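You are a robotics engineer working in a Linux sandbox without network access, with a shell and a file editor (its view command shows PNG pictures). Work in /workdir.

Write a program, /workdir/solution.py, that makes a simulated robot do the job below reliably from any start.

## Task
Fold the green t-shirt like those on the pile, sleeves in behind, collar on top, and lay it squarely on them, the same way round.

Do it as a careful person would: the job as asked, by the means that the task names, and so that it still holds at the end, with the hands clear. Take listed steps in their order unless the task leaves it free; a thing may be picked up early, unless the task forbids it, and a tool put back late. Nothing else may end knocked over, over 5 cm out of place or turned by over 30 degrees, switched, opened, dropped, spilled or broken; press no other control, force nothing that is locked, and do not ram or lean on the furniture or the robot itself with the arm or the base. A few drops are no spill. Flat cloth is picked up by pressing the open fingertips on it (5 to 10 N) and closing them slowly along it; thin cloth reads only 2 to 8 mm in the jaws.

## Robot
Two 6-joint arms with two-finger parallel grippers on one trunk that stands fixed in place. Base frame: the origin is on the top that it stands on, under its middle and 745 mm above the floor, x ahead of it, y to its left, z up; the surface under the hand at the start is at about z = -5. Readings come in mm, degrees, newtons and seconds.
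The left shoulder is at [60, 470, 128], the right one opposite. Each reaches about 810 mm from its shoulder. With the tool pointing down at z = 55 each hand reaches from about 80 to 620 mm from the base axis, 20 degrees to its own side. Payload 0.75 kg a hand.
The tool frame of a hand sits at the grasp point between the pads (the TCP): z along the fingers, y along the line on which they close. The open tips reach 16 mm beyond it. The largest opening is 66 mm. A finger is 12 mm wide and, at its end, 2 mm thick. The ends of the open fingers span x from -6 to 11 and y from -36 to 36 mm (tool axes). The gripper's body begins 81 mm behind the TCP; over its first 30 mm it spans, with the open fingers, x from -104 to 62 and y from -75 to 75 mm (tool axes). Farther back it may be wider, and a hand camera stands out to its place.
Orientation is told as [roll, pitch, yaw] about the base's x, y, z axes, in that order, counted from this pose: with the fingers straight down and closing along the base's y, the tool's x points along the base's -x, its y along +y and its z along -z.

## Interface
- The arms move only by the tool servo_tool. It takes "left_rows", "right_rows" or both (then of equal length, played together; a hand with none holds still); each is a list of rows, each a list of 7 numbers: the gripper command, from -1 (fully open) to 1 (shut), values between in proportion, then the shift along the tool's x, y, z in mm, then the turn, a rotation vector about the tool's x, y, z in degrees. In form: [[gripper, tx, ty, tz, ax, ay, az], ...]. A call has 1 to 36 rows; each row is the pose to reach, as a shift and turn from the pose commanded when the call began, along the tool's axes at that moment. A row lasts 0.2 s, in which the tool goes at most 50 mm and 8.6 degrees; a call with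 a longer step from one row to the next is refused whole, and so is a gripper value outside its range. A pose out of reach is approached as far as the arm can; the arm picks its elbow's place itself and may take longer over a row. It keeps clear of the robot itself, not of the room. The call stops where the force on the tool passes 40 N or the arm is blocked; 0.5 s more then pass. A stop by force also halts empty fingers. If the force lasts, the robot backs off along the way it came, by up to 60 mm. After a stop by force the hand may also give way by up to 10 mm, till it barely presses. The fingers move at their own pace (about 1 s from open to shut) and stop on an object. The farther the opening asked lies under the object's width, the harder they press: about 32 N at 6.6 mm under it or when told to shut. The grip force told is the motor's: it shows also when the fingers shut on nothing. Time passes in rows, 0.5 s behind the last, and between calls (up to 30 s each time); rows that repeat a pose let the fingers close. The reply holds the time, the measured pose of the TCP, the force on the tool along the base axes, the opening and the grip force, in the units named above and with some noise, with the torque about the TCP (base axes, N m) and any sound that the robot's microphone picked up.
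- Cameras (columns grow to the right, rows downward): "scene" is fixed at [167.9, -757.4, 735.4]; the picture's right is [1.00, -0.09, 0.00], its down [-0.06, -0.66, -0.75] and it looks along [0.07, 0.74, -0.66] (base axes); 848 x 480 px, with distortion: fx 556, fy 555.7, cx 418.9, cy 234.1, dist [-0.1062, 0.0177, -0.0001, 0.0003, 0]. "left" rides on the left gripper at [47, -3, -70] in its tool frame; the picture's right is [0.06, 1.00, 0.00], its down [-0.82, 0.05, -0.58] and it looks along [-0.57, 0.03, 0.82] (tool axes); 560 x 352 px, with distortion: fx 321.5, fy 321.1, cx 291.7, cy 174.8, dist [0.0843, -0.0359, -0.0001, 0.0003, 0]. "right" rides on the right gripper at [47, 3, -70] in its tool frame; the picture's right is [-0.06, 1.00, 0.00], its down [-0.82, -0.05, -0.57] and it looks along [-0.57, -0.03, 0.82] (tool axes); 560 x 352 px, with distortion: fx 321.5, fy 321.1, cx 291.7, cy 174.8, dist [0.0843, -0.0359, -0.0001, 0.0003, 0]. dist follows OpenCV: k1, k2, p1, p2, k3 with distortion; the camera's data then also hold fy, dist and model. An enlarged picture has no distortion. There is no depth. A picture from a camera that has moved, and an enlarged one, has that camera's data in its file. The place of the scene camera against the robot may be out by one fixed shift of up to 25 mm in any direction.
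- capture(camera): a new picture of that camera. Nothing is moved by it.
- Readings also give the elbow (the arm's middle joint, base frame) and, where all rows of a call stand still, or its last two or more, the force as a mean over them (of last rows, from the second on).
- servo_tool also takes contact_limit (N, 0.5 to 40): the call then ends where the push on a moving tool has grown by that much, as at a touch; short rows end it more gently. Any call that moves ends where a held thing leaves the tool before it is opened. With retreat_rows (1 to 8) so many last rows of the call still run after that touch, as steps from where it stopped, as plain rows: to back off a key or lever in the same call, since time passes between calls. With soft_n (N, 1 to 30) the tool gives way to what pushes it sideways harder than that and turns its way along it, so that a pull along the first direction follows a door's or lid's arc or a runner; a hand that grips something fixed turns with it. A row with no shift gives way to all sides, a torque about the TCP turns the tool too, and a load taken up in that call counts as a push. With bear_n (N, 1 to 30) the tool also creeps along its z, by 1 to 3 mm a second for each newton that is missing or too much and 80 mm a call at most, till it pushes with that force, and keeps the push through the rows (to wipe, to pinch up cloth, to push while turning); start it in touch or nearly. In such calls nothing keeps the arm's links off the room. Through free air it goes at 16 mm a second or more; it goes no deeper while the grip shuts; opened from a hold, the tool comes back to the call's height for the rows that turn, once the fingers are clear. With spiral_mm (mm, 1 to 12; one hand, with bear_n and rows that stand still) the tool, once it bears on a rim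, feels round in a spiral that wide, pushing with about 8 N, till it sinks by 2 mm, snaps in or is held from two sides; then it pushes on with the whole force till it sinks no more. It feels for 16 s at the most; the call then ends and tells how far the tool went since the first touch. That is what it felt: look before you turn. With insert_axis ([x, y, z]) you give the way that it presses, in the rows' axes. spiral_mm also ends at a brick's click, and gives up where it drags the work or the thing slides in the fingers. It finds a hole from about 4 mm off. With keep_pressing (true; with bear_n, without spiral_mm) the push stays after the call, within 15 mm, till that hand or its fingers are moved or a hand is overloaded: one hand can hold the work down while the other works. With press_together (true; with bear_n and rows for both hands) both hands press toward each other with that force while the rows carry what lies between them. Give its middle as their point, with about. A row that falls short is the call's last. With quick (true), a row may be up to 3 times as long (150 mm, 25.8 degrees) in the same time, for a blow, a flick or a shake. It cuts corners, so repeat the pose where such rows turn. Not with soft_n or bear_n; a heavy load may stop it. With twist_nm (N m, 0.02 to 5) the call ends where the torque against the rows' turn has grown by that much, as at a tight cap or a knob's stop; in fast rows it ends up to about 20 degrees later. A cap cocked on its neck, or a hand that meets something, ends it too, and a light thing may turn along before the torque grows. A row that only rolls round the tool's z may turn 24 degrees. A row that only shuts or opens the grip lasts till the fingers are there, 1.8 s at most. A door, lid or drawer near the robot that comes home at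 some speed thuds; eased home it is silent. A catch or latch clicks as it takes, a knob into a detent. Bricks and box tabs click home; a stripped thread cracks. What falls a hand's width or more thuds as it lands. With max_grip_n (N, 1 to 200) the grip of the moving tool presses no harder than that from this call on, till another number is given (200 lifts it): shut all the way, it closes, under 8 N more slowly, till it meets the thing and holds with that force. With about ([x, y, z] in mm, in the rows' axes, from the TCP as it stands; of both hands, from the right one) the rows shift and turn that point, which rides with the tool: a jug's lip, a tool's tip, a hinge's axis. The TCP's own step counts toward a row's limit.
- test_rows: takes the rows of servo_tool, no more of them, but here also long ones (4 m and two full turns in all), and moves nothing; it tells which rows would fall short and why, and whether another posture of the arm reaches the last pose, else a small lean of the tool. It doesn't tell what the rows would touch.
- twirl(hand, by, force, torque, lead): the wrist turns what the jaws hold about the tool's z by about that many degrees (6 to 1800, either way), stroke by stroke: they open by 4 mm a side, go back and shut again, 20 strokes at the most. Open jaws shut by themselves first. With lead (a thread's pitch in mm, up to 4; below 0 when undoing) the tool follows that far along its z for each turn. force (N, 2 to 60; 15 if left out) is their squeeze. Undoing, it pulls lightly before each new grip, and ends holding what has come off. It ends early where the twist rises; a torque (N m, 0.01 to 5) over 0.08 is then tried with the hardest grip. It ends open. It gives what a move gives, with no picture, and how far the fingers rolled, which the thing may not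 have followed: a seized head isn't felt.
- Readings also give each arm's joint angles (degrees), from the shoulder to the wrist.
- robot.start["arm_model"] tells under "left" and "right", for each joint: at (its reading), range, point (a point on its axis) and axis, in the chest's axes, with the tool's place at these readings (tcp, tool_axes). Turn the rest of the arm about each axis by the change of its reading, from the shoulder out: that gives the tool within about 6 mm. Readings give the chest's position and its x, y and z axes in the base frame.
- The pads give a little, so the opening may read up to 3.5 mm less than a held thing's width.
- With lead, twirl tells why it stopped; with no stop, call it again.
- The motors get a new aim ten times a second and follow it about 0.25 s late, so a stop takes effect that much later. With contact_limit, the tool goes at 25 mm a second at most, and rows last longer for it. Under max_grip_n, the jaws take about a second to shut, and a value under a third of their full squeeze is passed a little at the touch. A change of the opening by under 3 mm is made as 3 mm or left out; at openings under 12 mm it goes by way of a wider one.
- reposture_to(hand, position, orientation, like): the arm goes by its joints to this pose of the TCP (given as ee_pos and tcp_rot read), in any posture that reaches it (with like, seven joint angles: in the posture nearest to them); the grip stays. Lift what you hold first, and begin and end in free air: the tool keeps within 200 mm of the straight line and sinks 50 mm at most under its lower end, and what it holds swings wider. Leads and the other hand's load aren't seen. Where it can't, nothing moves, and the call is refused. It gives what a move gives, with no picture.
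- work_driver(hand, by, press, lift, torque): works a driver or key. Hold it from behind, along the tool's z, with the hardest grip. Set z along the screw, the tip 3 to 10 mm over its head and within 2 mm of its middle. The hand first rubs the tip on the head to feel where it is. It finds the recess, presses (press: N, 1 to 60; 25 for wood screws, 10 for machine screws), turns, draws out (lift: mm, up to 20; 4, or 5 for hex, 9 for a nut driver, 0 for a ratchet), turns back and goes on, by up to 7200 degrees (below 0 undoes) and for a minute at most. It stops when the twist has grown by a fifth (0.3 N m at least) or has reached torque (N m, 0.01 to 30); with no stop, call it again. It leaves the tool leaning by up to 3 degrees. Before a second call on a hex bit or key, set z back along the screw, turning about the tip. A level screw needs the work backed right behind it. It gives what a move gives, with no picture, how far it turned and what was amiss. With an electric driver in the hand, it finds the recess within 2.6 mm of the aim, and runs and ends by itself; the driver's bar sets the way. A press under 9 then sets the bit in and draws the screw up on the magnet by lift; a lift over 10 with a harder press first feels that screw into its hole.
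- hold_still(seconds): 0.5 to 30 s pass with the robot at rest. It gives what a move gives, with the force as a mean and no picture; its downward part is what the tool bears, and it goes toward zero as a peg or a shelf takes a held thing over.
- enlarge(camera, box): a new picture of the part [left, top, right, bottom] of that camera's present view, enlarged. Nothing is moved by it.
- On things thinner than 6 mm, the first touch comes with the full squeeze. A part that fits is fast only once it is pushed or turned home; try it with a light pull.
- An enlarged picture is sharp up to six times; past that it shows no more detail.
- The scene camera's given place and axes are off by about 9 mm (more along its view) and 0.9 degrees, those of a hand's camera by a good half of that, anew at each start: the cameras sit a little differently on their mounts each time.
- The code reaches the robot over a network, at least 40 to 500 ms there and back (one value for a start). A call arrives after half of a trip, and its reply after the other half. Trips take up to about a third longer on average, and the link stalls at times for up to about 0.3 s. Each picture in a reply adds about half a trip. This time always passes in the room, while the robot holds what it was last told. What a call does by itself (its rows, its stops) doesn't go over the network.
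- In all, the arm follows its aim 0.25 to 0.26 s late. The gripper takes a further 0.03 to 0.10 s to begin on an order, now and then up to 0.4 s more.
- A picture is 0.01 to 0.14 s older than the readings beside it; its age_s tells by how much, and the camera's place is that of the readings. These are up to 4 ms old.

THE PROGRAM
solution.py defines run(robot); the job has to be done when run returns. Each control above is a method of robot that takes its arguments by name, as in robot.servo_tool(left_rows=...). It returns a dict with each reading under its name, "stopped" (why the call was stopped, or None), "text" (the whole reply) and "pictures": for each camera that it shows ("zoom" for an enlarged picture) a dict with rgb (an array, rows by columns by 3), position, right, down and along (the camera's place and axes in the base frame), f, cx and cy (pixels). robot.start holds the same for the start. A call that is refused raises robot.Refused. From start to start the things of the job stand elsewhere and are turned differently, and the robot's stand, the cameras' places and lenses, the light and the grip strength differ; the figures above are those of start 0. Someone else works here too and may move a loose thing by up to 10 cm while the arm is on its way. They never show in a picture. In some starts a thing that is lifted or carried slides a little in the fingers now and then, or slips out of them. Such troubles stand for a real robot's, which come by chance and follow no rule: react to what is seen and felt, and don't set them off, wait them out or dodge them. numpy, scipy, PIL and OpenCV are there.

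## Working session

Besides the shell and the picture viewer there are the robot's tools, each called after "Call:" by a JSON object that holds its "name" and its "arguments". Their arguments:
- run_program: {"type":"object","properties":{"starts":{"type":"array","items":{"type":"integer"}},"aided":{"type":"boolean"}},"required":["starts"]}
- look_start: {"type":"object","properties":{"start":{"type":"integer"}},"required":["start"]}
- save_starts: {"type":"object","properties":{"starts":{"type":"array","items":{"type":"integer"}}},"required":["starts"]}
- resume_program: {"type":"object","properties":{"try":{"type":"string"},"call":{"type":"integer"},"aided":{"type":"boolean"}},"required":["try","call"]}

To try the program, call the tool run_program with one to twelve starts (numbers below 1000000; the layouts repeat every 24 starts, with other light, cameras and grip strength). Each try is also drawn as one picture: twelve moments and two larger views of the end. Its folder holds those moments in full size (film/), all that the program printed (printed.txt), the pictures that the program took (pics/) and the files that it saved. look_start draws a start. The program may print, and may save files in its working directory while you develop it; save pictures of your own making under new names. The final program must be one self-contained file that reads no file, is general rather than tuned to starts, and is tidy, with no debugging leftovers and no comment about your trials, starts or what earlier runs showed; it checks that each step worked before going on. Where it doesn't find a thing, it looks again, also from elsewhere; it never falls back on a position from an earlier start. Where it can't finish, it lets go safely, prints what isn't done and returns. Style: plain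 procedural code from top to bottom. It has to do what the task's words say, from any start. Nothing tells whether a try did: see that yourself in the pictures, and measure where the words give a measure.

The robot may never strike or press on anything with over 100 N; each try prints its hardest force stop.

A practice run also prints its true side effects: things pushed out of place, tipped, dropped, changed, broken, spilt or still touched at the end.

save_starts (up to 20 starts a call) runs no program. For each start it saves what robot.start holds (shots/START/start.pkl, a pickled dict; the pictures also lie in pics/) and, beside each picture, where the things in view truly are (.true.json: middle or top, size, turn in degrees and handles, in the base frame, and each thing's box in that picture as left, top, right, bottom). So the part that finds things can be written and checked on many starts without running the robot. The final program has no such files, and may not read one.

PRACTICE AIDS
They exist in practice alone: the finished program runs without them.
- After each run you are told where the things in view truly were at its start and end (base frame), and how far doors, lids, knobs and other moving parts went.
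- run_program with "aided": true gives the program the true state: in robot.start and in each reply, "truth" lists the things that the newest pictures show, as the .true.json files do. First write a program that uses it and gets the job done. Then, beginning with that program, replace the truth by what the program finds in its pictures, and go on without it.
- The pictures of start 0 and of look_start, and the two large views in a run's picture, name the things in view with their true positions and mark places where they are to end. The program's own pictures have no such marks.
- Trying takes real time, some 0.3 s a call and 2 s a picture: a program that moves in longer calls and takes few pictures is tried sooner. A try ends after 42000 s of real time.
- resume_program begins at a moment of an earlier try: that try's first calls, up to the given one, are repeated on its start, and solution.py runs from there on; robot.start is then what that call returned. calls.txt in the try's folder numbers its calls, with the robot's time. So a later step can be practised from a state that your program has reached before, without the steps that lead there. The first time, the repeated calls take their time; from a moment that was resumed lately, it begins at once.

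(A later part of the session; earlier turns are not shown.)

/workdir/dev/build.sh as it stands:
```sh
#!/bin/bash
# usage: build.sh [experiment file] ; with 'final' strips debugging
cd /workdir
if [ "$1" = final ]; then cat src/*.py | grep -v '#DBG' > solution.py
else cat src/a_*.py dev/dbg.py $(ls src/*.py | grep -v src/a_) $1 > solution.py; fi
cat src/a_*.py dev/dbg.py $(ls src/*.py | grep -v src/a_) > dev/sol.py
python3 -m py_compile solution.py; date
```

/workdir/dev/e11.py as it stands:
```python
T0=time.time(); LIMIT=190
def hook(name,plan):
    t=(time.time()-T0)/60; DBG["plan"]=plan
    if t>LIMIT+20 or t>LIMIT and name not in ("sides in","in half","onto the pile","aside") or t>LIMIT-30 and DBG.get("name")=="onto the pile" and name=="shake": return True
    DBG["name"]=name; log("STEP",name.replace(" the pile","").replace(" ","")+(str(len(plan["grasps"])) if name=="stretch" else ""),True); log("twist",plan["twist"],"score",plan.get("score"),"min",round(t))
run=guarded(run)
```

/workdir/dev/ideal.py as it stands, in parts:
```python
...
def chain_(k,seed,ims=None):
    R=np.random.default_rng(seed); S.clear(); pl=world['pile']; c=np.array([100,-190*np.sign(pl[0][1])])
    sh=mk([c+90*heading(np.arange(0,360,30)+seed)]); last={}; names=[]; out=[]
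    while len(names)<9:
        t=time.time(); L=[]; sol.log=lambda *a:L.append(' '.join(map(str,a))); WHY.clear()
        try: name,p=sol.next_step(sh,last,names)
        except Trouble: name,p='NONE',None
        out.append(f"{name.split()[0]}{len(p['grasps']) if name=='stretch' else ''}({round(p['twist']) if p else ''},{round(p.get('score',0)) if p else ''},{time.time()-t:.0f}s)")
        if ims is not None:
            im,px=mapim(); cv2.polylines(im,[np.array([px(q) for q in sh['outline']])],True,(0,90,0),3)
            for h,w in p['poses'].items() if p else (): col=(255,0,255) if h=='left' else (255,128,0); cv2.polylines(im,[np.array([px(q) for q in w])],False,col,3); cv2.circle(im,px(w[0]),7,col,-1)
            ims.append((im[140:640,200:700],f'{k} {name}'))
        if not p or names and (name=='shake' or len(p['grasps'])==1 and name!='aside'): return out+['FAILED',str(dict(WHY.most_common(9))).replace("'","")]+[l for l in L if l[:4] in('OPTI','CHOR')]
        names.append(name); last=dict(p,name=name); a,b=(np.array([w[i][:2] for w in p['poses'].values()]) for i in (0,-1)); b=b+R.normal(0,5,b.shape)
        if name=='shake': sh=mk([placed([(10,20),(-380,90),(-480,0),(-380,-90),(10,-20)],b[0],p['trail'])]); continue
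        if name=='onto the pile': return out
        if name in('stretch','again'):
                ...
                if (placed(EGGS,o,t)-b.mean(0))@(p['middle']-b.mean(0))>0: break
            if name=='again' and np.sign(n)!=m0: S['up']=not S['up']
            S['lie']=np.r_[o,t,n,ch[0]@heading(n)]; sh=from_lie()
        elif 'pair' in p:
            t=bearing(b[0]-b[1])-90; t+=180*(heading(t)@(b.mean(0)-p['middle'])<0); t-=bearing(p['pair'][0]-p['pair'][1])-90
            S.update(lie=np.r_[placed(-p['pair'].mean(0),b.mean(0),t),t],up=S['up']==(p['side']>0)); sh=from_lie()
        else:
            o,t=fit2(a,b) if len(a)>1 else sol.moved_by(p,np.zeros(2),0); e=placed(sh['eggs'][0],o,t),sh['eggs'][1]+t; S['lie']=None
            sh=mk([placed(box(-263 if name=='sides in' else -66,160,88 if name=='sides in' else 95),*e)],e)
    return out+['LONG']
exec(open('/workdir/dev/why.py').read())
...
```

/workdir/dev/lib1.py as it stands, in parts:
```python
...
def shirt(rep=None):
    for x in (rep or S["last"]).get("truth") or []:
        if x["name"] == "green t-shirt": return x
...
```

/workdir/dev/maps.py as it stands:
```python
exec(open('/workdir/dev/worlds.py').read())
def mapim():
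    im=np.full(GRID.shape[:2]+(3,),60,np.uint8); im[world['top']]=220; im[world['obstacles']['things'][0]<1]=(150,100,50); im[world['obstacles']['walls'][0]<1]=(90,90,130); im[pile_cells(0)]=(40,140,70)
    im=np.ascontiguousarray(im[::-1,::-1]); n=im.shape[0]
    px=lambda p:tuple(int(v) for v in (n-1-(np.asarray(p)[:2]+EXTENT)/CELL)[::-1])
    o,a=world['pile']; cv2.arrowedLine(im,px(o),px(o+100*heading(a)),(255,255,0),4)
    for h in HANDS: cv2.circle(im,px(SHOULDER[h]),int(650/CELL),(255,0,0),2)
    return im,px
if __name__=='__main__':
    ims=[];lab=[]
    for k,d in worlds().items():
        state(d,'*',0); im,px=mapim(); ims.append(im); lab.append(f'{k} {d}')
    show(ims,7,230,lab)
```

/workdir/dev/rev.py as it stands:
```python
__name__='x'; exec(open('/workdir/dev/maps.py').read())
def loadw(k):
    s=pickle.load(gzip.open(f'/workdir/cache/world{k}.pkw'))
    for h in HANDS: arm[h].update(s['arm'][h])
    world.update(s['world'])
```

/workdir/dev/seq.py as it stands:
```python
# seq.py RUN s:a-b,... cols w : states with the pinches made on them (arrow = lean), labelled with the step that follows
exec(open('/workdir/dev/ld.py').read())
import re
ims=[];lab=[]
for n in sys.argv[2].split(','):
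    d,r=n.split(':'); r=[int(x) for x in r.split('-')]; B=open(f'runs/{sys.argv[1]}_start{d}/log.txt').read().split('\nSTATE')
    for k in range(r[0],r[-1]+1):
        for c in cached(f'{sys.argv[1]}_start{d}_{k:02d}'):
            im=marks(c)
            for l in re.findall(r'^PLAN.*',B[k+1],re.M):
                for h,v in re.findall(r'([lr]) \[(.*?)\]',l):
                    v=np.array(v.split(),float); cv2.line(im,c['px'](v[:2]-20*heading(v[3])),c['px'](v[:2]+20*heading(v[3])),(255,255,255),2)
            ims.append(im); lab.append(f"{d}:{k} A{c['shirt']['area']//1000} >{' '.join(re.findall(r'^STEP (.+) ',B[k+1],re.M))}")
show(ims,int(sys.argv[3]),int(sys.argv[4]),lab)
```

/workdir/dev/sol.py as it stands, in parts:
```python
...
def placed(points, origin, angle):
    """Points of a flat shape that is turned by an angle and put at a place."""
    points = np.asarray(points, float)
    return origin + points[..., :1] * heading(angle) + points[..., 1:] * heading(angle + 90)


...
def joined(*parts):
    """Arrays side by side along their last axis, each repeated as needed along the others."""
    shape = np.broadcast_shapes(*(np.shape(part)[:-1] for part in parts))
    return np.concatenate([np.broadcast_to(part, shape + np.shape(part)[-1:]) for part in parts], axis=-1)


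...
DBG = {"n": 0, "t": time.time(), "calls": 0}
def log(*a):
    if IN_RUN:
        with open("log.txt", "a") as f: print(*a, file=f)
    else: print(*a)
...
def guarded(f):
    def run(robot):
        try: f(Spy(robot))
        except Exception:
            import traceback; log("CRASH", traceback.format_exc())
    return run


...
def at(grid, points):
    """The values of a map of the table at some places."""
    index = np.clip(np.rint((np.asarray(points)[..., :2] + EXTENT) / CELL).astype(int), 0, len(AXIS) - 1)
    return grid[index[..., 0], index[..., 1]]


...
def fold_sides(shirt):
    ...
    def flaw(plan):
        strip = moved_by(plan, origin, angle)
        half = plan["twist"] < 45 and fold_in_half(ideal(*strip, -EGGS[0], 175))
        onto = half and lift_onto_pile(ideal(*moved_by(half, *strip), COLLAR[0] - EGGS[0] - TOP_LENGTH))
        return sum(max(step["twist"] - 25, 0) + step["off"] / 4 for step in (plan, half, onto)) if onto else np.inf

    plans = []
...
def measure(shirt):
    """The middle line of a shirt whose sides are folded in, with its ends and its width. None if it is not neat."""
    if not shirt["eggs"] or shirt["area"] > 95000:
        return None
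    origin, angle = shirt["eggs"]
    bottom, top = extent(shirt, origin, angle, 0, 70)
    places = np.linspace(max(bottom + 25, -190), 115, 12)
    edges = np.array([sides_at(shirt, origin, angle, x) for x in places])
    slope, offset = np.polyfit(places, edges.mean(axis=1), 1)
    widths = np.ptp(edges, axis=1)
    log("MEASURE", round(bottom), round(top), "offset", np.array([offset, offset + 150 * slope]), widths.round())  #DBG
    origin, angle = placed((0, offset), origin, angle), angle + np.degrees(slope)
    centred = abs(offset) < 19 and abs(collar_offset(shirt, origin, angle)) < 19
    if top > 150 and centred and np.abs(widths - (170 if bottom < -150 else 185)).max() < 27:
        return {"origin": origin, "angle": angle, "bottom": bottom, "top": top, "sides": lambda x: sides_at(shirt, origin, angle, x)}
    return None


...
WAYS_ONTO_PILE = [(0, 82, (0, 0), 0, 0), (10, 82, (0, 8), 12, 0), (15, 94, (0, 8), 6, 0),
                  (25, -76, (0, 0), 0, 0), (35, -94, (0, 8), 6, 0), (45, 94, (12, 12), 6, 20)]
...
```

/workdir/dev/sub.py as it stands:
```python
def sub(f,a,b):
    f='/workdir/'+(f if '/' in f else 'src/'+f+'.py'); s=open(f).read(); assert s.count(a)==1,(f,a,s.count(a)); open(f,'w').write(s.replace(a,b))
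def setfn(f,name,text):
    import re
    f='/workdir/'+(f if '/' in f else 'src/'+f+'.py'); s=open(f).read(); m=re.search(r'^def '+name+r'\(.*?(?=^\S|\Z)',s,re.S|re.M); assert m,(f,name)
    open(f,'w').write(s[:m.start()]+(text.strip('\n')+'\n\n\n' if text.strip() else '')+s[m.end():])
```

View /workdir/v/m.png

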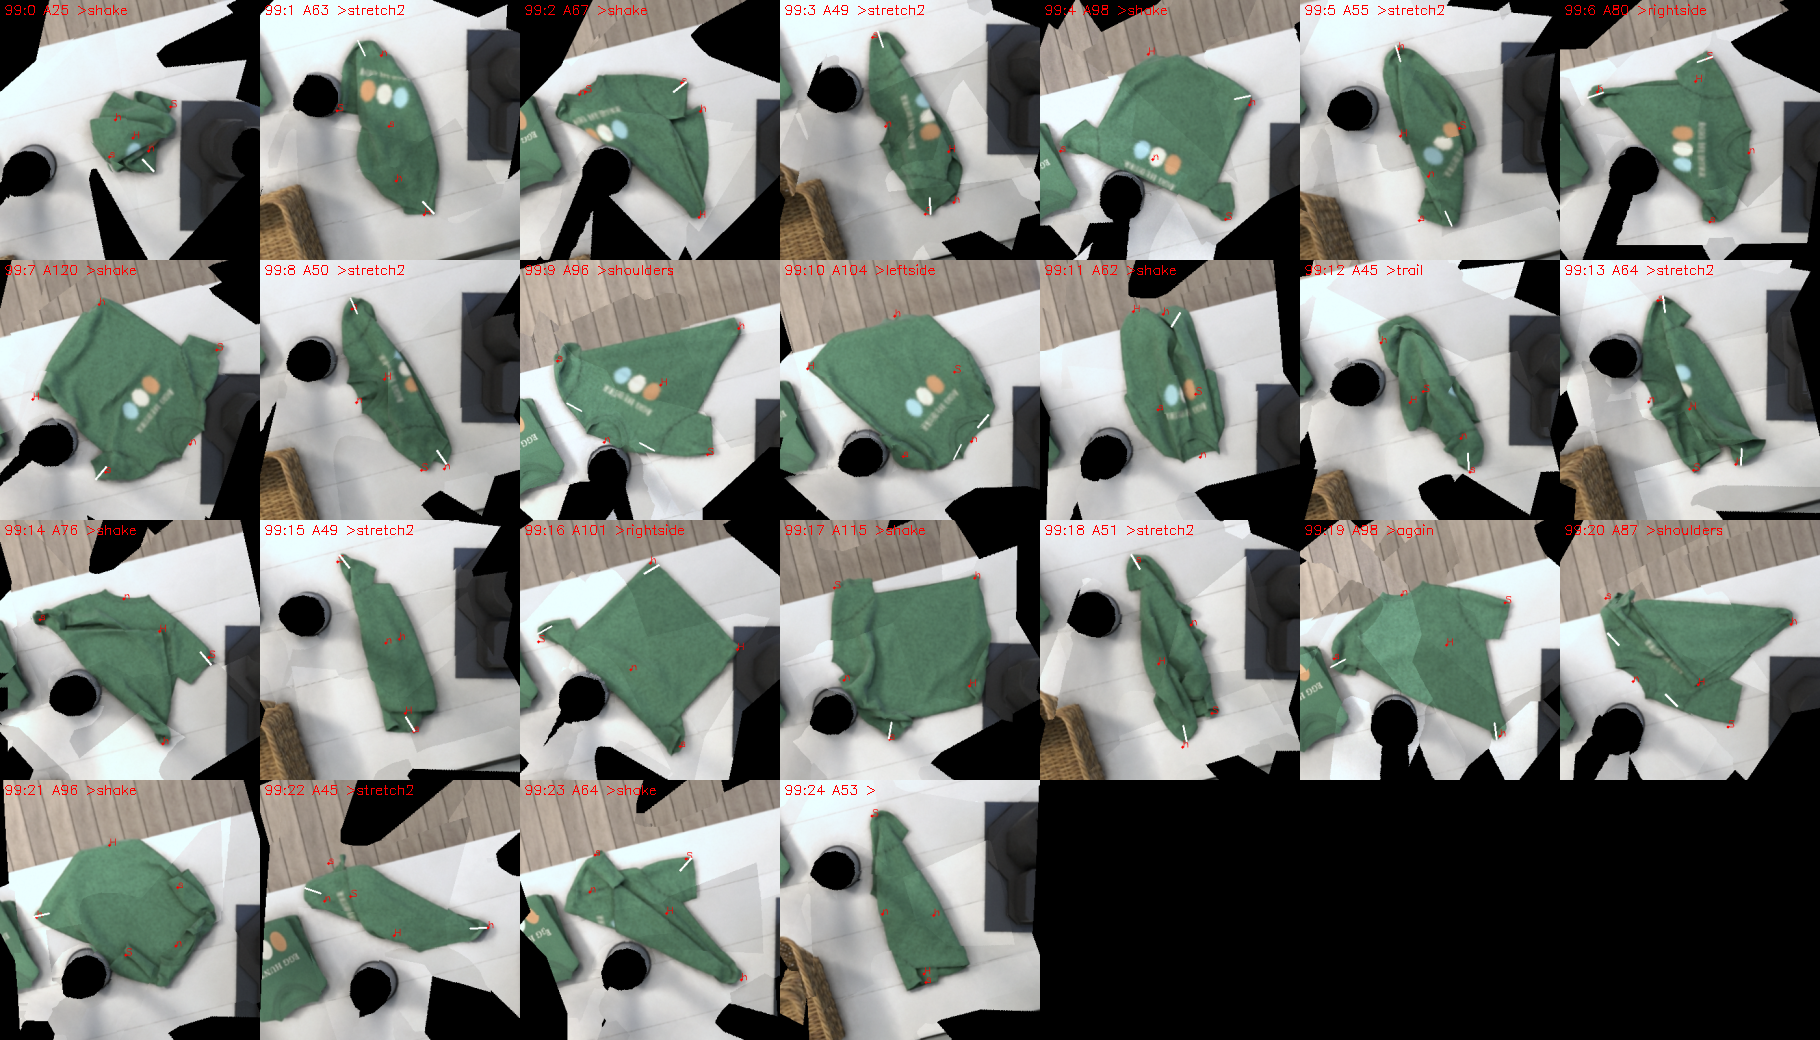

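```bash
cd /workdir && export OMP_NUM_THREADS=1; cat dev/t_next.py; python3 dev/seq.py 044 114:3-28 7 260; for s in 99 114 108; do grep -E '^(STEP|twist|FLAT|OPTION|CHORD)' runs/044_start$s/log.txt | tr '\n' ' ' | sed -E 's/STEP/\n/g; s/([0-9]\.[0-9][0-9])[0-9]+/\1/g; s/ True twist//; s/FLAT 0 //' | cut -c1-220 | awk -v s=$s '{print s":"NR-2,$0}' | grep -vE ': *(shake|trail)' | head -30; done | grep -vE ' (shake|trail) '
```

```text
# t_next.py RUN s:k,.. [v] : next step for cached states (parallel), drawn on the map
__name__='x'; exec(open('/workdir/dev/maps.py').read())
import multiprocessing as mp, subprocess
sol.LAG=0.1
def one(n):
    d,k=n.split(':'); d=f'{sys.argv[1]}_start{d}'; c=next(cached(f'{d}_{int(k):02d}')); state(d,'shirt',int(k)); t=time.time(); L=[]; sol.log=lambda *a:L.append(' '.join(map(str,a)))
    if int(sys.argv[1])<33: o=world['obstacles']; o['things']=(np.maximum(o['things'][0]-22,0),150)
    sh=c['shirt']
    try: name,pl=sol.next_step(sh,{},[])
    except Trouble: name,pl='NONE',None
    print(n,name,'%.0fs'%(time.time()-t),pl and (round(pl['twist']),round(pl.get('score',0))),*([l[7:] for l in L if l[:4]=='OPTI']+[l for l in L if l[:4]=='TRAC'] if len(sys.argv)>3 else []),flush=True)
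    im,px=mapim(); cv2.polylines(im,[np.array([px(q) for q in sh['outline']])],True,(0,90,0),3)
    if pl:
        for b in swept(pl['steps'],box(-170,60,92))[::2] if 'steps' in pl else []: cv2.polylines(im,[np.array([px(q) for q in b])],True,(0,0,255),1)
        for h,w in pl['poses'].items(): cv2.polylines(im,[np.array([px(q) for q in w])],False,(255,0,255) if h=='left' else (255,128,0),2)
    return im[110:580,200:700],f'{n} {name}'
R=[one(n) for n in sys.argv[2].split(',')]
show([r[0] for r in R],min(6,len(R)),260,[r[1] for r in R])
99:-1 
99:1  stretch2 True twist 54.99 score -5.61 min 20 FLAT 0 
99:3  stretch2 True twist 20.0 score 7.68 min 47 FLAT 0.82 OPTION right side -1 None OPTION left side 1 None OPTION right side 1 None 
99:5  stretch2 True twist 55.0 score -31.06 min 58 FLAT 0.11 OPTION right side -1 [  0.   26.5 -49.1  55. ] OPTION collar -1 None 
99:6  rightside True twist 54.99 score -49.09 min 63 FLAT 0.71 OPTION shoulders 1 None OPTION right side 1 None OPTION collar 1 None 
99:8  stretch2 True twist 10.0 score -16.03 min 78 FLAT 0.87 OPTION shoulders 1 [  0.   78.8 -58.3  55. ] OPTION left side 1 None OPTION collar 1 None 
99:9  shoulders True twist 54.99 score -58.29 min 88 FLAT 0.85 OPTION hem 1 None OPTION left side 1 [  0.5   5.5 -29.1  55. ] OPTION right side 1 [   0.    20.1 -108.5   55. ] 
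99:10  leftside True twist 55.0 score -29.07 min 106 FLAT 0 
99:13  stretch2 True twist 55.00 score -31.63 min 123 FLAT 0 
99:15  stretch2 True twist 54.99 score -9.84 min 132 FLAT 0 OPTION hem 1 None OPTION left side 1 None OPTION right side 1 [   0.5   13.4 -107.9   55. ] 
99:16  rightside True twist 54.99 score -107.94 min 141 FLAT 0 OPTION right side -1 None OPTION right side 1 [  0.   18.  -89.3  55. ] 
99:18  stretch2 True twist 40.0 score -31.29 min 156 FLAT 0 OPTION shoulders -1 [  1.   24.6 -62.6  55. ] OPTION right side -1 None OPTION collar -1 None 
99:19  again True twist 10.00 score -52.40 min 162 FLAT 0 OPTION shoulders -1 [  1.   23.8 -60.2  55. ] OPTION left side -1 None OPTION collar -1 None 
99:20  shoulders True twist 55.00 score -60.18 min 166 FLAT 0 
99:22  stretch2 True twist 30.0 score -29.77 min 180 FLAT 0 
114:-1 
114:3  stretch2 True twist 29.99 score -15.89 min 21 FLAT 0 OPTION shoulders -1 [  1.   23.8 -53.1  55. ] OPTION right side -1 None OPTION collar -1 [  1.  -32.1 -99.8  70. ] 
114:4  again True twist 20.0 score 5.38 min 28 FLAT 0.31 OPTION shoulders 1 [  0.   79.4 -53.6  55. ] OPTION left side 1 None OPTION collar 1 None 
114:5  shoulders True twist 54.99 score -53.62 min 33 FLAT 0.87 OPTION collar 1 None OPTION shoulders 1 [  0.   78.3 -55.2  55. ] OPTION collar 1 [  0.   8. -84.  70.] 
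114:6  collar True twist 70.00 score -84.02 min 48 FLAT 0 
114:8  stretch2 True twist 40.0 score -14.37 min 61 FLAT 0.02 OPTION shoulders 1 [   0.    78.4 -119.4   85. ] OPTION right side 1 None OPTION collar 1 None 
114:9  shoulders True twist 84.99 score -119.38 min 66 FLAT 0.56 OPTION right side 1 [  0.    6.1 -73.6  70. ] OPTION collar 1 [  0.    7.4 -72.7  40. ] 
114:10  rightside True twist 70.0 score -73.58 min 71 FLAT 0.97 CHORD 1 -112.79 145.64 [-153.4  150. ] CHORD -1 -254.96 149.87 [-153.4  150. ] OPTION shoulders 1 None OPTION right side 1 [  0.   25.7 -68.6  70. ] OPTION collar 
114:13  stretch2 True twist 0.0 score -24.51 min 85 FLAT 0.60 OPTION shoulders 1 [  0.   78.4 -56.3  55. ] OPTION right side 1 [  0.   24.4 -82.9  70. ] OPTION collar 1 [  0.    9.7 -83.5  55. ] 
114:14  shoulders True twist 55.0 score -56.29 min 98 FLAT 0.94 CHORD 1 -188.53 152.00 [-153.3  150. ] CHORD -1 -271.71 150.96 [-153.3  150. ] OPTION hem 1 None OPTION left side 1 None OPTION right side 1 [   0.    21.4 -103.  
114:15  rightside True twist 54.99 score -102.97 min 108 FLAT 0.50 OPTION shoulders 1 None OPTION right side 1 [  0.   14.4 -75.2  70. ] OPTION collar 1 [  0.    6.4 -84.7  70. ] 
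114:16  collar True twist 70.0 score -84.71 min 120 FLAT 0.82 OPTION collar 1 [  0.    6.6 -67.8  40. ] 
114:18  stretch2 True twist 39.99 score -1.42 min 133 FLAT 0.29 OPTION shoulders 1 [   0.    78.4 -102.2   70. ] OPTION right side 1 None OPTION collar 1 None 
114:19  shoulders True twist 70.0 score -102.23 min 142 FLAT 0.92 CHORD 1 -145.21 145.38 [-150.  150.] CHORD -1 -259.93 148.34 [-150.  150.] OPTION shoulders 1 [  0.   78.4 -52.5  55. ] OPTION collar 1 [  0.    9.1 -84.3  70. ]
114:20  collar True twist 69.99 score -84.32 min 156 FLAT 0 OPTION shoulders -1 [  1.   24.  -51.9  55. ] OPTION right side -1 None OPTION collar -1 None 
114:21  again True twist 30.0 score 27.69 min 168 FLAT 0 OPTION hem -1 None OPTION left side -1 [   0.    23.2 -104.8   55. ] OPTION right side -1 [   1.   -16.8 -120.2   55. ] 
114:22  leftside True twist 54.99 score -104.76 min 179 FLAT 0 
108:-1 
108:2  stretch2 True twist 10.00 score -111.94 min 12 FLAT 0 OPTION shoulders 1 [   1.    23.9 -103.7   70. ] OPTION right side 1 [   0.5   -2.  -148.6   55. ] OPTION collar 1 [   1.   -32.6 -137.3   40. ] 
108:3  shoulders True twist 70.0 score -103.70 min 25 FLAT 0.89 CHORD 1 -76.73 92.38 [-158.2  150. ] CHORD -1 -261.84 97.68 [-158.2  150. ] 
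108:5  stretch2 True twist 55.00 score -53.13 min 45 FLAT 0 OPTION shoulders 1 [   1.    24.5 -111.6   85. ] OPTION right side 1 None OPTION collar 1 None 
108:6  shoulders True twist 85.00 score -111.61 min 58 FLAT 0.87 OPTION shoulders 1 [  0.   78.8 -71.3  55. ] OPTION shoulders -1 [  1.   23.8 -92.4  55. ] CHORD 1 -102.22 88.36 [-161.3  150. ] CHORD -1 -265.34 84.99 [-161.3  
108:8  stretch2 True twist 55.0 score -63.15 min 73 FLAT 0.18 OPTION shoulders 1 [   0.    78.7 -115.3   70. ] OPTION right side 1 None OPTION collar 1 None 
108:9  shoulders True twist 70.0 score -115.33 min 84 FLAT 0.93 CHORD 1 -133.25 154.05 [-151.  150.] CHORD -1 -253.42 157.97 [-151.  150.] 
108:10  sidesin True twist 0.0 score -43.73 min 99 
108:11  inhalf True twist 55.0 score None min 106 FLAT 0.02 OPTION shoulders 1 None OPTION collar 1 None 
108:14  stretch2 True twist 39.99 score -75.90 min 128 FLAT 0 
108:16  stretch2 True twist 39.99 score -78.82 min 136 FLAT 0.02 OPTION shoulders 1 [   0.    78.7 -104.1   70. ] OPTION right side 1 None OPTION collar 1 None 
108:17  shoulders True twist 70.0 score -104.09 min 140 FLAT 0.93 CHORD 1 -102.12 149.76 [-143.9  150. ] CHORD -1 -261.16 149.48 [-143.9  150. ] 
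108:18  sidesin True twist 0.0 score -52.73 min 148 FLAT 0.66 
108:21  stretch2 True twist 40.0 score -74.00 min 161 FLAT 0 
108:23  stretch2 True twist 40.0 score -78.96 min 175 FLAT 0.22 OPTION shoulders 1 None OPTION left side 1 None OPTION collar 1 None OPTION shoulders 1 None OPTION left side 1 [   0.    16.1 -128.5   55. ] OPTION collar 1 None 
108:24  leftside True twist 55.0 score -128.54 min 180 FLAT 0.92 CHORD 1 -257.50 59.83 [-150.  150.] CHORD -1 -239.93 133.27 [-150.  150.] OPTION left side 1 [   0.     6.6 -119.    55. ] OPTION right side 1 None 
```

View /workdir/v/m.png

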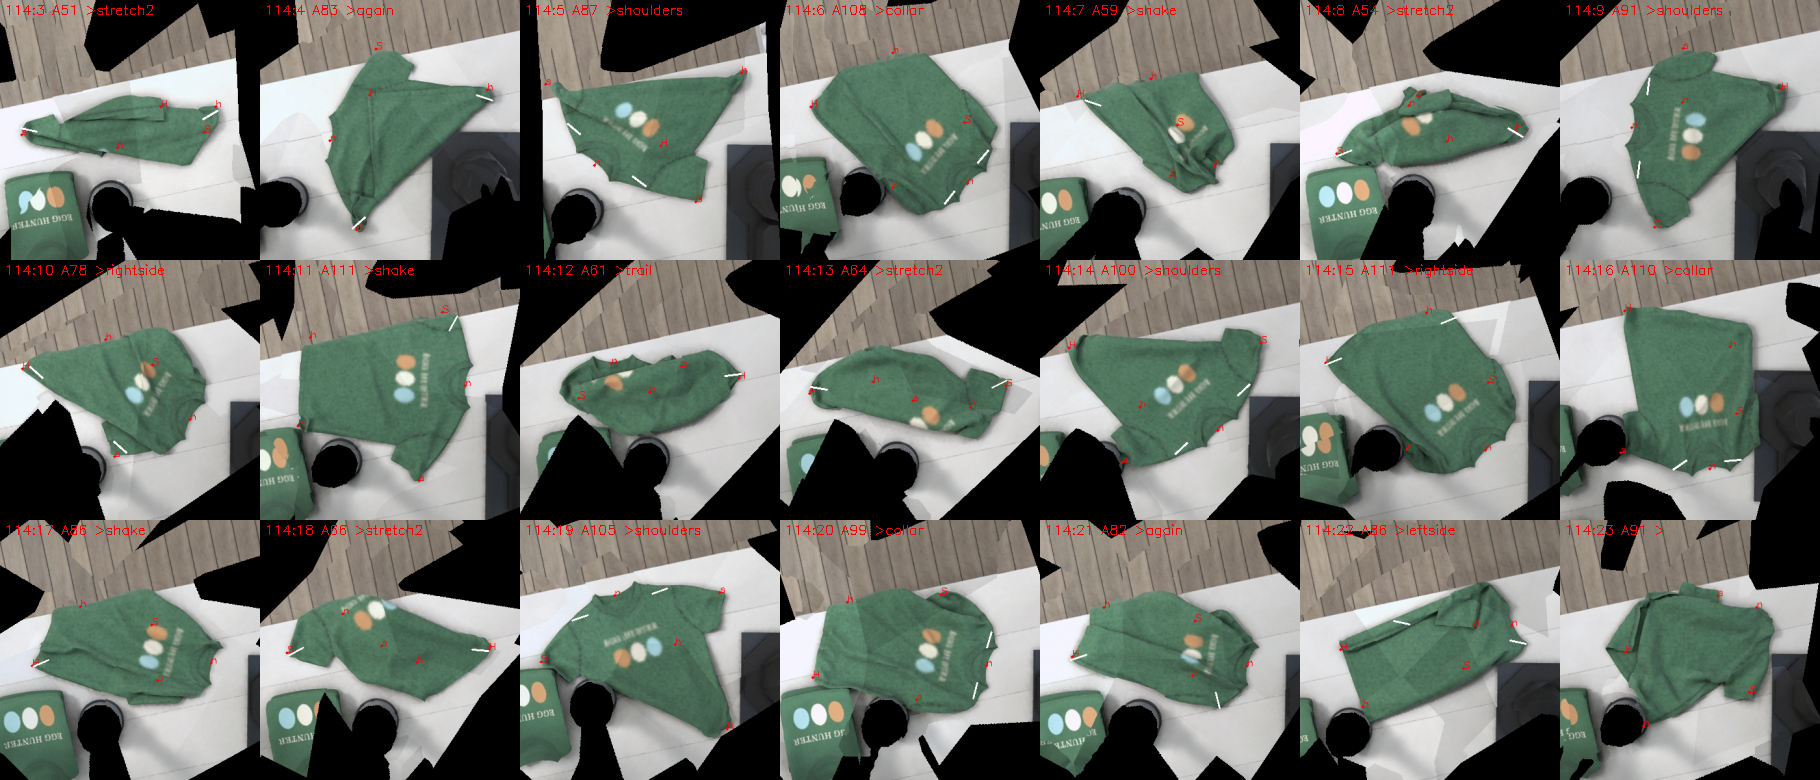

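```bash
cd /workdir && export OMP_NUM_THREADS=1; sed -i "s/sol.next_step(sh,{},\[\])/sol.next_step(sh,{'score':-55,'name':'shoulders'},[])/" dev/t_next.py; (timeout 560 python3 -u dev/t_next.py 044 99:7,99:10,108:4,108:7,108:25 > /tmp/o2 2>&1 & timeout 560 python3 -u dev/t_next.py 044 114:6,114:11,114:15,114:20,114:16; wait; cat /tmp/o2) 2>&1 | cut -c1-230
```

```text
114:6 sides in 45s (30, -42)
114:11 sides in 18s (30, -48)
114:15 right side 75s (55, -109)
114:20 sides in 22s (30, -50)
114:16 right side 3s (70, -72)
99:7 shake 2s (55, 0)
99:10 sides in 15s (10, -26)
108:4 shake 1s (70, 0)
108:7 shake 3s (70, 0)
108:25 left side 2s (55, -113)
```

```bash
cd /workdir && export OMP_NUM_THREADS=1; dev/build.sh dev/e11.py; mkdir -p /tmp/mk; cd /tmp/mk; (timeout 420 python3 -u /workdir/dev/mock.py 018_start2 130,90,0 | grep -v '^  #' | cut -c1-200 | head -70) 2>&1 & cd /workdir; sed -i "s/sh=mk(\[placed(box(-263 if name=='sides in' else -66,160,88 if name=='sides in' else 95),\*e)\],e)/sh=mk([placed(box(-263 if name=='sides in' else -66,146,88 if name=='sides in' else 95),*e),placed([(140,65),(162,50),(152,0),(162,-50),(140,-65)],*e)],e)/" dev/ideal.py; timeout 500 python3 -u dev/ideal.py 100,116,119,114,99,108 "range(1)" > /tmp/o2 2>&1; wait; cut -c1-400 /tmp/o2
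```

```text
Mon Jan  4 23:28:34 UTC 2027
PILE 35.999999999999986 [-0.  0.]
FLAT 0.9944490131578947 0.87
COLLAR [160.  -51.3] [160.1  52.7]
CHORD 1 -263.9256569795034 140.0791592896494 [-157.  157.]
CHORD -1 -264.06621158583584 141.94025755166513 [-157.  157.]
STEP sidesin True
twist 20.000000000000004 score 64.42172516749686 min 1
PLAN l [146.    6.    3.5  90.    0.    0. ] -> [ 44.8 183.9  16.   30.    0.    0. ] r [520.    7.    9.2  90.   40.    0. ] -> [ 235.2 -143.9   16.    30.    20.   -34.6]
RESULT True
PILE 36.0 [-0. -0.]
MEASURE -268 163 offset [-6.7 -0.6] [182. 182. 182. 182. 183. 181. 183. 182. 182. 181. 180. 180.]
COLLAR [161.1 -43. ] [161.8  53.7]
STEP inhalf True
twist 20.0 score None min 1
PLAN r [145.2  29.2   5.4 120.1  17.3  10. ] -> [ 90.  124.3  20.  120.1  17.3  10. ] l [261.4  96.6   9.5 -59.9 -25.9 -15.1] -> [206.1 191.8  20.  -59.9 -25.9 -15.1]
RESULT True
PILE 35.999999999999986 [-0.  0.]
MEASURE -74 159 offset [-2.7  4.7] [183. 183. 185. 187. 189. 191. 191. 193. 195. 194. 196. 181.]
COLLAR [156.8 -49.4] [157.8  49. ]
STEP onto True
twist 10.000000000000004 score None min 1
PLAN r [165.8  29.6   2.   44.7  15.7  29.6] -> [ 116.1 -294.3   56.   100.   -13.7   19.9] l [255.8  81.1   1.9  29.7 -36.5 -20.8] -> [ 125.1 -190.9   56.    85.    -3.   -34.9]
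RESULT False
PILE 35.999999999999986 [ 0. -0.]
MEASURE -69 161 offset [-2.9  2. ] [184. 184. 185. 187. 190. 191. 193. 194. 194. 195. 196. 193.]
COLLAR [159.4 -37.7] [160.8  47.4]
STEP onto True
twist 10.000000000000004 score None min 1
PLAN r [161.   35.9   2.4  45.5  15.3  29.8] -> [ 106.6 -295.    56.    99.9  -13.6   19.9] l [250.7  88.7   2.4  30.5 -36.2 -21.3] -> [ 115.8 -191.3   56.    84.9   -3.1  -34.9]
RESULT False
PILE 34.999999999999986 [-0.1  0.1]
MEASURE -69 160 offset [-3.1 -0.2] [183. 184. 186. 187. 189. 191. 192. 193. 195. 194. 195. 193.]
COLLAR [159.4 -49.1] [161.2  52.1]
STEP onto True
twist 20.000000000000004 score None min 1
PLAN r [155.5  44.4   2.5  45.6  15.3  29.9] -> [  96.6 -294.    56.   100.   -11.9   10.1] l [245.4  97.6   2.7  30.6 -36.2 -21.4] -> [ 105.7 -189.9   56.    85.    -3.1  -34.9]
RESULT False
PILE 35.999999999999986 [ 0.1 -0. ]
MEASURE -70 160 offset [-3.2  1.8] [183. 185. 186. 187. 188. 191. 191. 192. 194. 195. 198. 195.]
COLLAR [158.3 -43.1] [159.4  53.6]
STEP aside True
twist 0.0 score None min 1
PLAN l [140.7 172.4   3.1 -59.6   0.    0. ] -> [119.5 135.9  20.  -44.6   0.    0. ]
CRASH Traceback (most recent call last):
  File "/workdir/solution.py", line 136, in run
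    try: f(Spy(robot))
         ~^^^^^^^^^^^^
  File "/workdir/solution.py", line 1813, in run
    fold_and_pile()
    ~~~~~~~~~~~~~^^
  File "/workdir/solution.py", line 1798, in fold_and_pile
    if not (plan and carry_out(plan)):
                     ~~~~~~~~~^^^^^^
  File "/workdir/solution.py", line 957, in carry_out
    if done and play({hand: [arm[hand]["q"], *way] for hand, way in plan["away"].items()}, 26):
                ~~~~^^^^^^^^^^^^^^^^^^^^^^^^^^^^^^^^^^^^^^^^^^^^^^^^^^^^^^^^^^^^^^^^^^^^^^^^^^
  File "/workdir/solution.py", line 895, in play
    return drive({hand: [(q, opening) for q in way] for hand, way in rows.items()})
  File "/workdir/solution.py", line 305, in drive
    reply = link["reply"] = link["robot"].servo_tool(**{f"{hand}_rows": plans[hand][0] for hand in paths}, quick=True)
                            ~~~~~~~~~~~~~~~~~~~~~~~~^^^^^^^^^^^^^^^^^^^^^^^^^^^^^^^^^^^^^^^^^^^^^^^^^^^^^^^^^^^^^^^^^^
  File "/workdir/dev/mock.py", line 40, in servo_tool
    if rel: s.cloth(list(rel.values()))
            ~~~~~~~^^^^^^^^^^^^^^^^^^^^
  File "/workdir/dev/mock.py", line 54, in cloth
    elif top<45: s.xy=S.placed(s.xy-a[0],b[0],S.DBG['plan']['steps'][-1,2]-S.DBG['plan']['steps'][0,2])
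                                              ~~~~~~~~~~~~~^^^^^^^^^
KeyError: 'steps'

real 59.60044765472412 sim 205.6000000000001
100 shake(40,0,7s) stretch2(20,71,4s) again(20,79,3s) shoulders(55,26,2s) sides(40,16,10s) in(55,0,1s) onto(0,0,1s)
116 shake(30,0,4s) stretch2(40,24,4s) again(40,36,6s) shoulders(55,-43,1s) sides(40,-8,46s) in(30,0,0s) onto(20,0,5s)
119 shake(85,0,4s) stretch2(40,-25,4s) again(55,28,4s) shoulders(70,-93,1s) sides(40,-36,17s) in(40,0,0s) onto(30,0,8s)
99 shake(55,0,4s) stretch2(30,-3,3s) again(10,-33,2s) shoulders(55,-57,1s) sides(10,-26,10s) shoulders(55,-58,1s) sides(10,-27,8s) shoulders(55,-57,0s) sides(20,-27,10s) LONG
114 shake(40,0,4s) stretch2(40,-17,2s) again(10,-38,3s) shoulders(55,-50,1s) shake(40,0,66s) FAILED {l: 675, arms: 656, all: 333, mast: 320, lpinch: 221, r: 195, rpinch: 60} CHORD 1 -194.90379712471082 142.59538843854517 [-158.4  150. ] CHORD -1 -261.57762208259203 142.69145642785173 [-158.4  150. ] OPTION shoulders 1 [  0.   79.4 -50.9  55. ] OPTION right side 1 None
108 shake(70,0,4s) stretch2(30,-80,3s) shake(70,0,0s) FAILED {lpinch: 8, r: 1} OPTION right side -1 None OPTION right side 1 None
```

```bash
cd /workdir && export OMP_NUM_THREADS=1; grep -n "width" dev/mock.py | cut -c1-260; sed -i "s/    return out+\['LONG'\]/    return out+['LONG']/; s/        if ims is not None:$/        if ims is not None:\n            print(k,name,*[l for l in L if l[:4] in('MEAS','COLL')])/" dev/ideal.py; timeout 500 python3 -u dev/ideal.py 99,114,108 "range(1)" v 2>&1 | cut -c1-250
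```

```text
18:            m=-S.SIDE[h]; r[h+'_joint angles']=np.insert(s.floor(h)*[m,1,1,m,1,m],2,0).tolist(); r[h+'_width']=s.w[h]; r[h+'_wrist_force']=[0,0,0]; r[h+'_gripper_force']=30*(s.w[h]<7)
99 shake
99 stretch
99 again
99 shoulders
99 sides in COLLAR [164. -50.] [165.3  52. ]
99 in half MEASURE -262 164 offset [0.7 0.7] [176. 177. 177. 177. 177. 177. 177. 177. 177. 177. 177. 178.] COLLAR [164.3 -50.7] [163.2  47.4]
99 onto the pile MEASURE -65 163 offset [0.1 0.4] [190. 191. 190. 191. 190. 191. 191. 191. 191. 191. 191. 191.] COLLAR [162.3 -49.9] [163.   48.9]
99 shake(55,0,4s) stretch2(30,-3,3s) again(10,-31,3s) shoulders(55,-57,1s) sides(20,-26,13s) in(30,0,1s) onto(20,0,1s)
114 shake
114 stretch
114 again
114 shoulders
114 shake COLLAR [164.5 -49.7] [164.8  52.2]
114 shake(40,0,3s) stretch2(40,-16,3s) again(10,-38,3s) shoulders(55,-52,1s) shake(40,0,66s) FAILED {l: 675, arms: 656, all: 333, mast: 320, lpinch: 221, r: 195, rpinch: 60} CHORD 1 -194.90379712471082 142.59538843854517 [-158.4  150. ] CHORD -1 -261
108 shake
108 stretch
108 shake
108 shake(55,0,4s) stretch2(30,-84,3s) shake(70,0,0s) FAILED {lpinch: 8, r: 1} OPTION right side -1 None OPTION right side 1 None
```

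View /workdir/v/m.png

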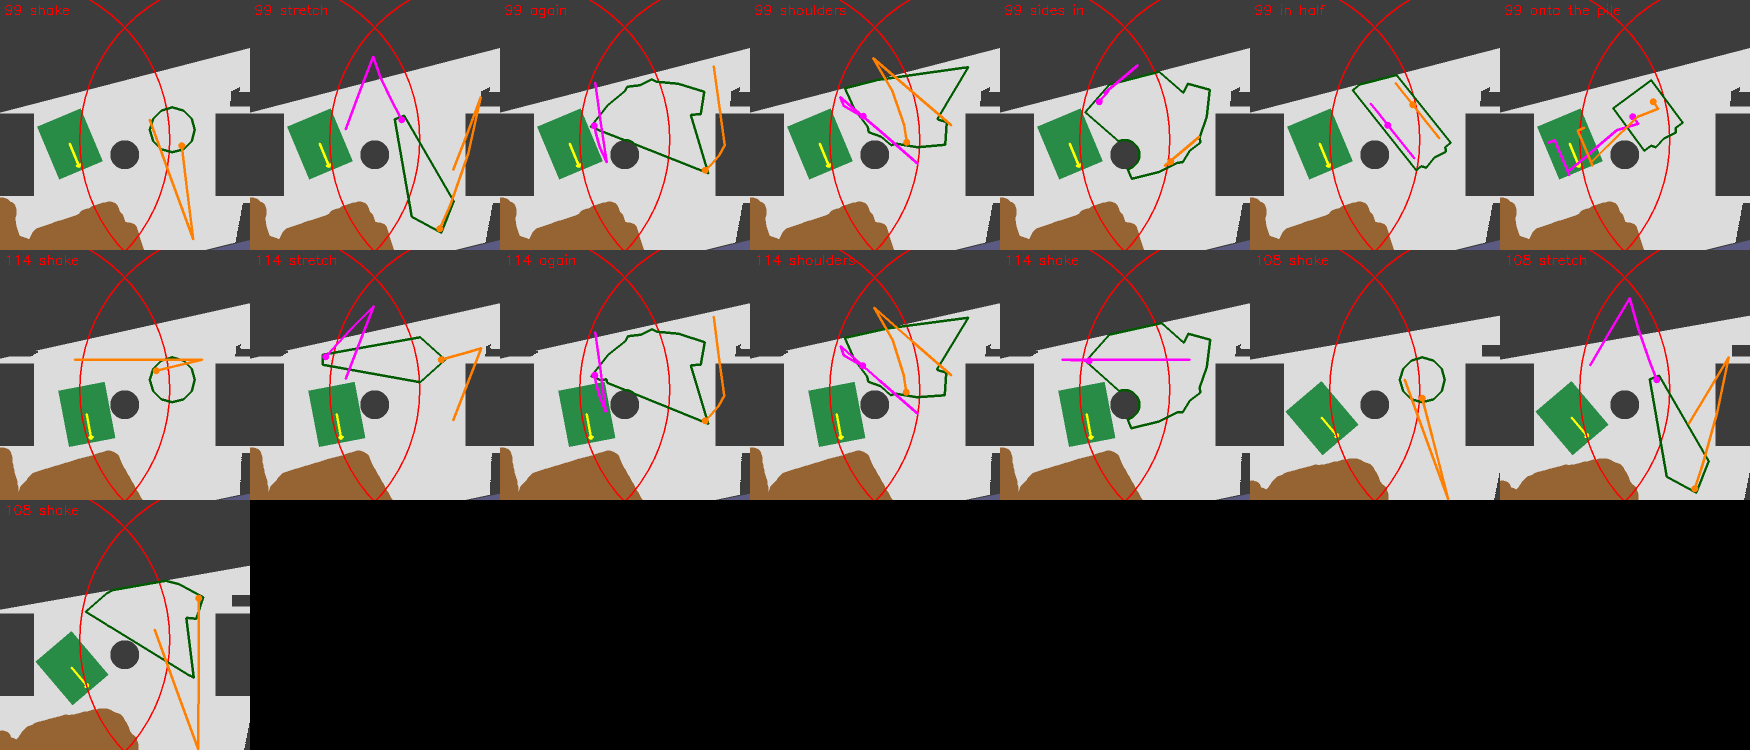

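```bash
cd /workdir && export OMP_NUM_THREADS=1; python3 - <<'E'
exec(open('/workdir/dev/sub.py').read())
sub('i_fold','''        return sum(max(step["twist"] - 25, 0) + step["off"] / 4 for step in (plan, half, onto)) if onto else np.inf
''','''        return sum(max(step["twist"] - 25, 0) + step["off"] / 4 if step else 75 for step in (plan, half, onto)) if half else np.inf
''')
sub('i_fold','''    slope, offset = np.polyfit(places, edges.mean(axis=1), 1)
    widths = np.ptp(edges, axis=1)
''','''    room = at(shirt["room"], placed(joined(places[:, None, None], edges[..., None]), origin, angle))
    shown = (room.min(axis=1) > 8) | (places > -100)
    slope, offset = np.polyfit(places[shown], edges[shown].mean(axis=1), 1)
    widths = np.ptp(edges[shown], axis=1)
''')
E
sed -n 28,58p dev/mock.py | cut -c1-250; dev/build.sh dev/e11.py;  timeout 550 python3 -u dev/ideal.py 99,114 "range(3)" 2>&1 | cut -c1-250
```

```text
        k=3 if quick else 1; rel={}
        for h,rows in (('left',left_rows),('right',right_rows)):
            if not rows: continue
            assert len(rows)<=36; o,f=S.chain(s.q[h]-S.sag(s.q[h]))[2:]; last=np.zeros(7)
            for r in map(np.array,rows):
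                if S.norm(r[1:4]-last[1:4])>50*k or S.norm(S.turn_of(S.rot_by(last[4:]).T@S.rot_by(r[4:])))>8.6*k or abs(r[0])>1: raise s.Refused(f'{r} {last}')
                last=r; q=s.ik(h,o+f@r[1:4],f@S.rot_by(r[4:])); s.q[h]=q+S.sag(q); w=(1-r[0])*33
                if w<1 and h not in s.held and s.w[h]>1 and S.norm(s.xy-s.tip(h)[:2]).min()<10: s.held[h]=[s.tip(h)]
                if h in s.held: s.held[h].append(s.tip(h))
                if w>5 and h in s.held: rel[h]=np.array(s.held.pop(h))
                s.w[h]=6. if h in s.held else w
        s.t+=.5+.2*len(left_rows or right_rows)
        if rel: s.cloth(list(rel.values()))
        return s.reply()
    def cloth(s,ways):
        a=np.array([w[0,:2] for w in ways]); b=np.array([w[-1,:2] for w in ways]); top=max(w[:,2].max() for w in ways)
        if top<45 or top>100:
            if len(ways)==2 and 350<S.norm(a[0]-a[1])<395:
                n=S.unit(a[0]-a[1])[::-1]*[1,-1]; n*=np.sign((a[0]-s.xy.mean(0))@n)
                for o,d in ((n,a[0]@n+10),(-n,168-a[0]@n)): m=s.xy@o>d; s.xy=S.turned_over(s.xy,(S.bearing(o),d)); s.z[m]=-1
            if top>380 and len(ways)==2 and S.norm(a[0]-a[1])<160:
                s.xy=S.placed(s.uv-(400,0),b.mean(0),S.bearing(ways[0][-3,:2]-ways[0][-8,:2])); s.z[:]=0; return
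            if len(ways)==2 and S.norm(a[0]-a[1])<160 and s.z.min()>-2:
                n=S.unit(a[0]-a[1])[::-1]*[1,-1]; n*=np.sign((a[0]-s.xy[s.ink].mean(0))@n); m=s.xy@n>a[0]@n; s.xy=S.turned_over(s.xy,(S.bearing(n),a[0]@n))+20*n; s.z[m]=-2
            if len(ways)==2: s.xy=S.placed(s.xy-a.mean(0),b.mean(0),S.bearing(b[1]-b[0])-S.bearing(a[1]-a[0]))
            elif 100<top<200 and S.norm(b[0]-S.world['pile'][0])<150: s.xy=S.placed(s.xy-a[0],b[0],S.world['pile'][1]-S.bearing(s.xy.mean(0)-a[0]))
            elif top<45: s.xy=S.placed(s.xy-a[0],b[0],S.DBG['plan']['steps'][-1,2]-S.DBG['plan']['steps'][0,2])
            else: s.xy=s.xy+b[0]-a[0]
        else:
            out=S.unit(a.mean(0)-b.mean(0)); d=(s.xy-(a+b).mean(0)/2)@out; m=d>0
            s.xy[m]-=2*d[m,None]*out; s.up[m]^=True; s.z[m]=2*s.z.max()+1-s.z[m]
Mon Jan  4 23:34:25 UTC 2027
99 shake(55,0,4s) stretch2(30,-3,3s) again(10,-31,3s) shoulders(55,-57,1s) sides(20,-26,13s) in(30,0,1s) onto(20,0,1s)
99 shake(55,0,0s) stretch2(30,4,1s) again(10,-40,2s) shoulders(55,-56,1s) sides(40,-39,16s) in(20,0,1s) onto(20,0,2s)
99 shake(55,0,0s) stretch2(30,-6,1s) shoulders(55,-112,1s) sides(0,-26,16s) in(30,0,1s) onto(20,0,1s)
114 shake(40,0,4s) stretch2(40,-15,3s) again(10,-36,3s) shoulders(55,-52,1s) sides(0,-83,46s) in(40,0,1s) shake(55,0,1s) FAILED {all: 35, lpinch: 34, r: 4, mast: 2}
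114 shake(40,0,0s) stretch2(40,-14,1s) again(10,-46,2s) shoulders(55,-50,1s) sides(0,-49,44s) in(30,0,1s) onto(40,0,3s)
114 shake(40,0,0s) stretch2(40,-16,1s) shoulders(70,-113,2s) sides(0,-82,12s) in(40,0,1s) onto(40,0,2s)
```

```bash
cd /workdir && export OMP_NUM_THREADS=1; sed -i "s/s.w\[h\]=6. if h in s.held/s.w[h]=8. if h in s.held/; s/S.DBG\['plan'\]\['steps'\]\[-1,2\]-S.DBG\['plan'\]\['steps'\]\[0,2\]/S.moved_by(S.DBG['plan'],np.zeros(2),0)[1]/; s/if w>5 and h in s.held/if w>9 and h in s.held/" dev/mock.py; cd /tmp/mk; (timeout 300 python3 -u /workdir/dev/mock.py 018_start2 130,90,0 | grep -vE '^(  #|COLLAR|PILE|twist|CHORD)' | cut -c1-200 | head -22) 2>&1
```

```text
FLAT 0.9944490131578947 0.87
STEP sidesin True
PLAN l [146.    6.    3.5  90.    0.    0. ] -> [ 44.8 183.9  16.   30.    0.    0. ] r [520.    7.    9.2  90.   40.    0. ] -> [ 235.2 -143.9   16.    30.    20.   -34.6]
RESULT True
MEASURE -268 163 offset [-6.7 -0.6] [182. 182. 182. 182. 183. 181. 183. 182. 182. 181. 180. 180.]
STEP inhalf True
PLAN r [145.2  29.2   5.4 120.1  17.3  10. ] -> [ 90.  124.3  20.  120.1  17.3  10. ] l [261.4  96.6   9.5 -59.9 -25.9 -15.1] -> [206.1 191.8  20.  -59.9 -25.9 -15.1]
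RESULT True
MEASURE -74 159 offset [-2.7  4.7] [183. 183. 185. 187. 189. 191. 191. 193. 195. 194. 196. 181.]
STEP onto True
PLAN r [165.8  29.6   2.   44.7  15.7  29.6] -> [ 116.1 -294.3   56.   100.   -13.7   19.9] l [255.8  81.1   1.9  29.7 -36.5 -20.8] -> [ 125.1 -190.9   56.    85.    -3.   -34.9]
RESULT True
CHECK {'sticks out': 0.12, 'falls short': 1.25, 'not square': 7.62, 'lumpy': 8.0, 'askew': 0.24, 'off the middle': 0.29} [12.5 12.5 12.5]
Trouble the shirt is not to be found within reach on the table
Not done: the shirt is not to be found within reach on the table.
real 37.81628465652466 sim 307.69999999999993
```

```bash
cd /workdir && cat > dev/e13.py <<'E'
T0=time.time(); LIMIT=185
def hook(name,plan):
    t=(time.time()-T0)/60; DBG["plan"]=plan
    if t>LIMIT+20 or t>LIMIT and name not in ("sides in","in half","onto the pile","aside") or t>LIMIT-30 and DBG.get("name")=="onto the pile" and name=="shake": return True
    DBG["name"]=name; log("STEP",name.replace(" the pile","").replace(" ","")+(str(len(plan["grasps"])) if name=="stretch" else ""),True); log("twist",plan["twist"],"score",plan.get("score"),"hold",plan.get("hold"),"min",round(t))
_misfit=misfit_on_pile
def misfit_on_pile(pictures):
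    m=_misfit(pictures); log("STEP",f"<{m:.2f}>",True)
    return m if time.time()-T0>(LIMIT-30)*60 else 9
run=guarded(run)
E
dev/build.sh dev/e13.py; rm -rf dev/src_045; cp -r src dev/src_045
```

```text
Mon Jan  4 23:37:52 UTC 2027
```

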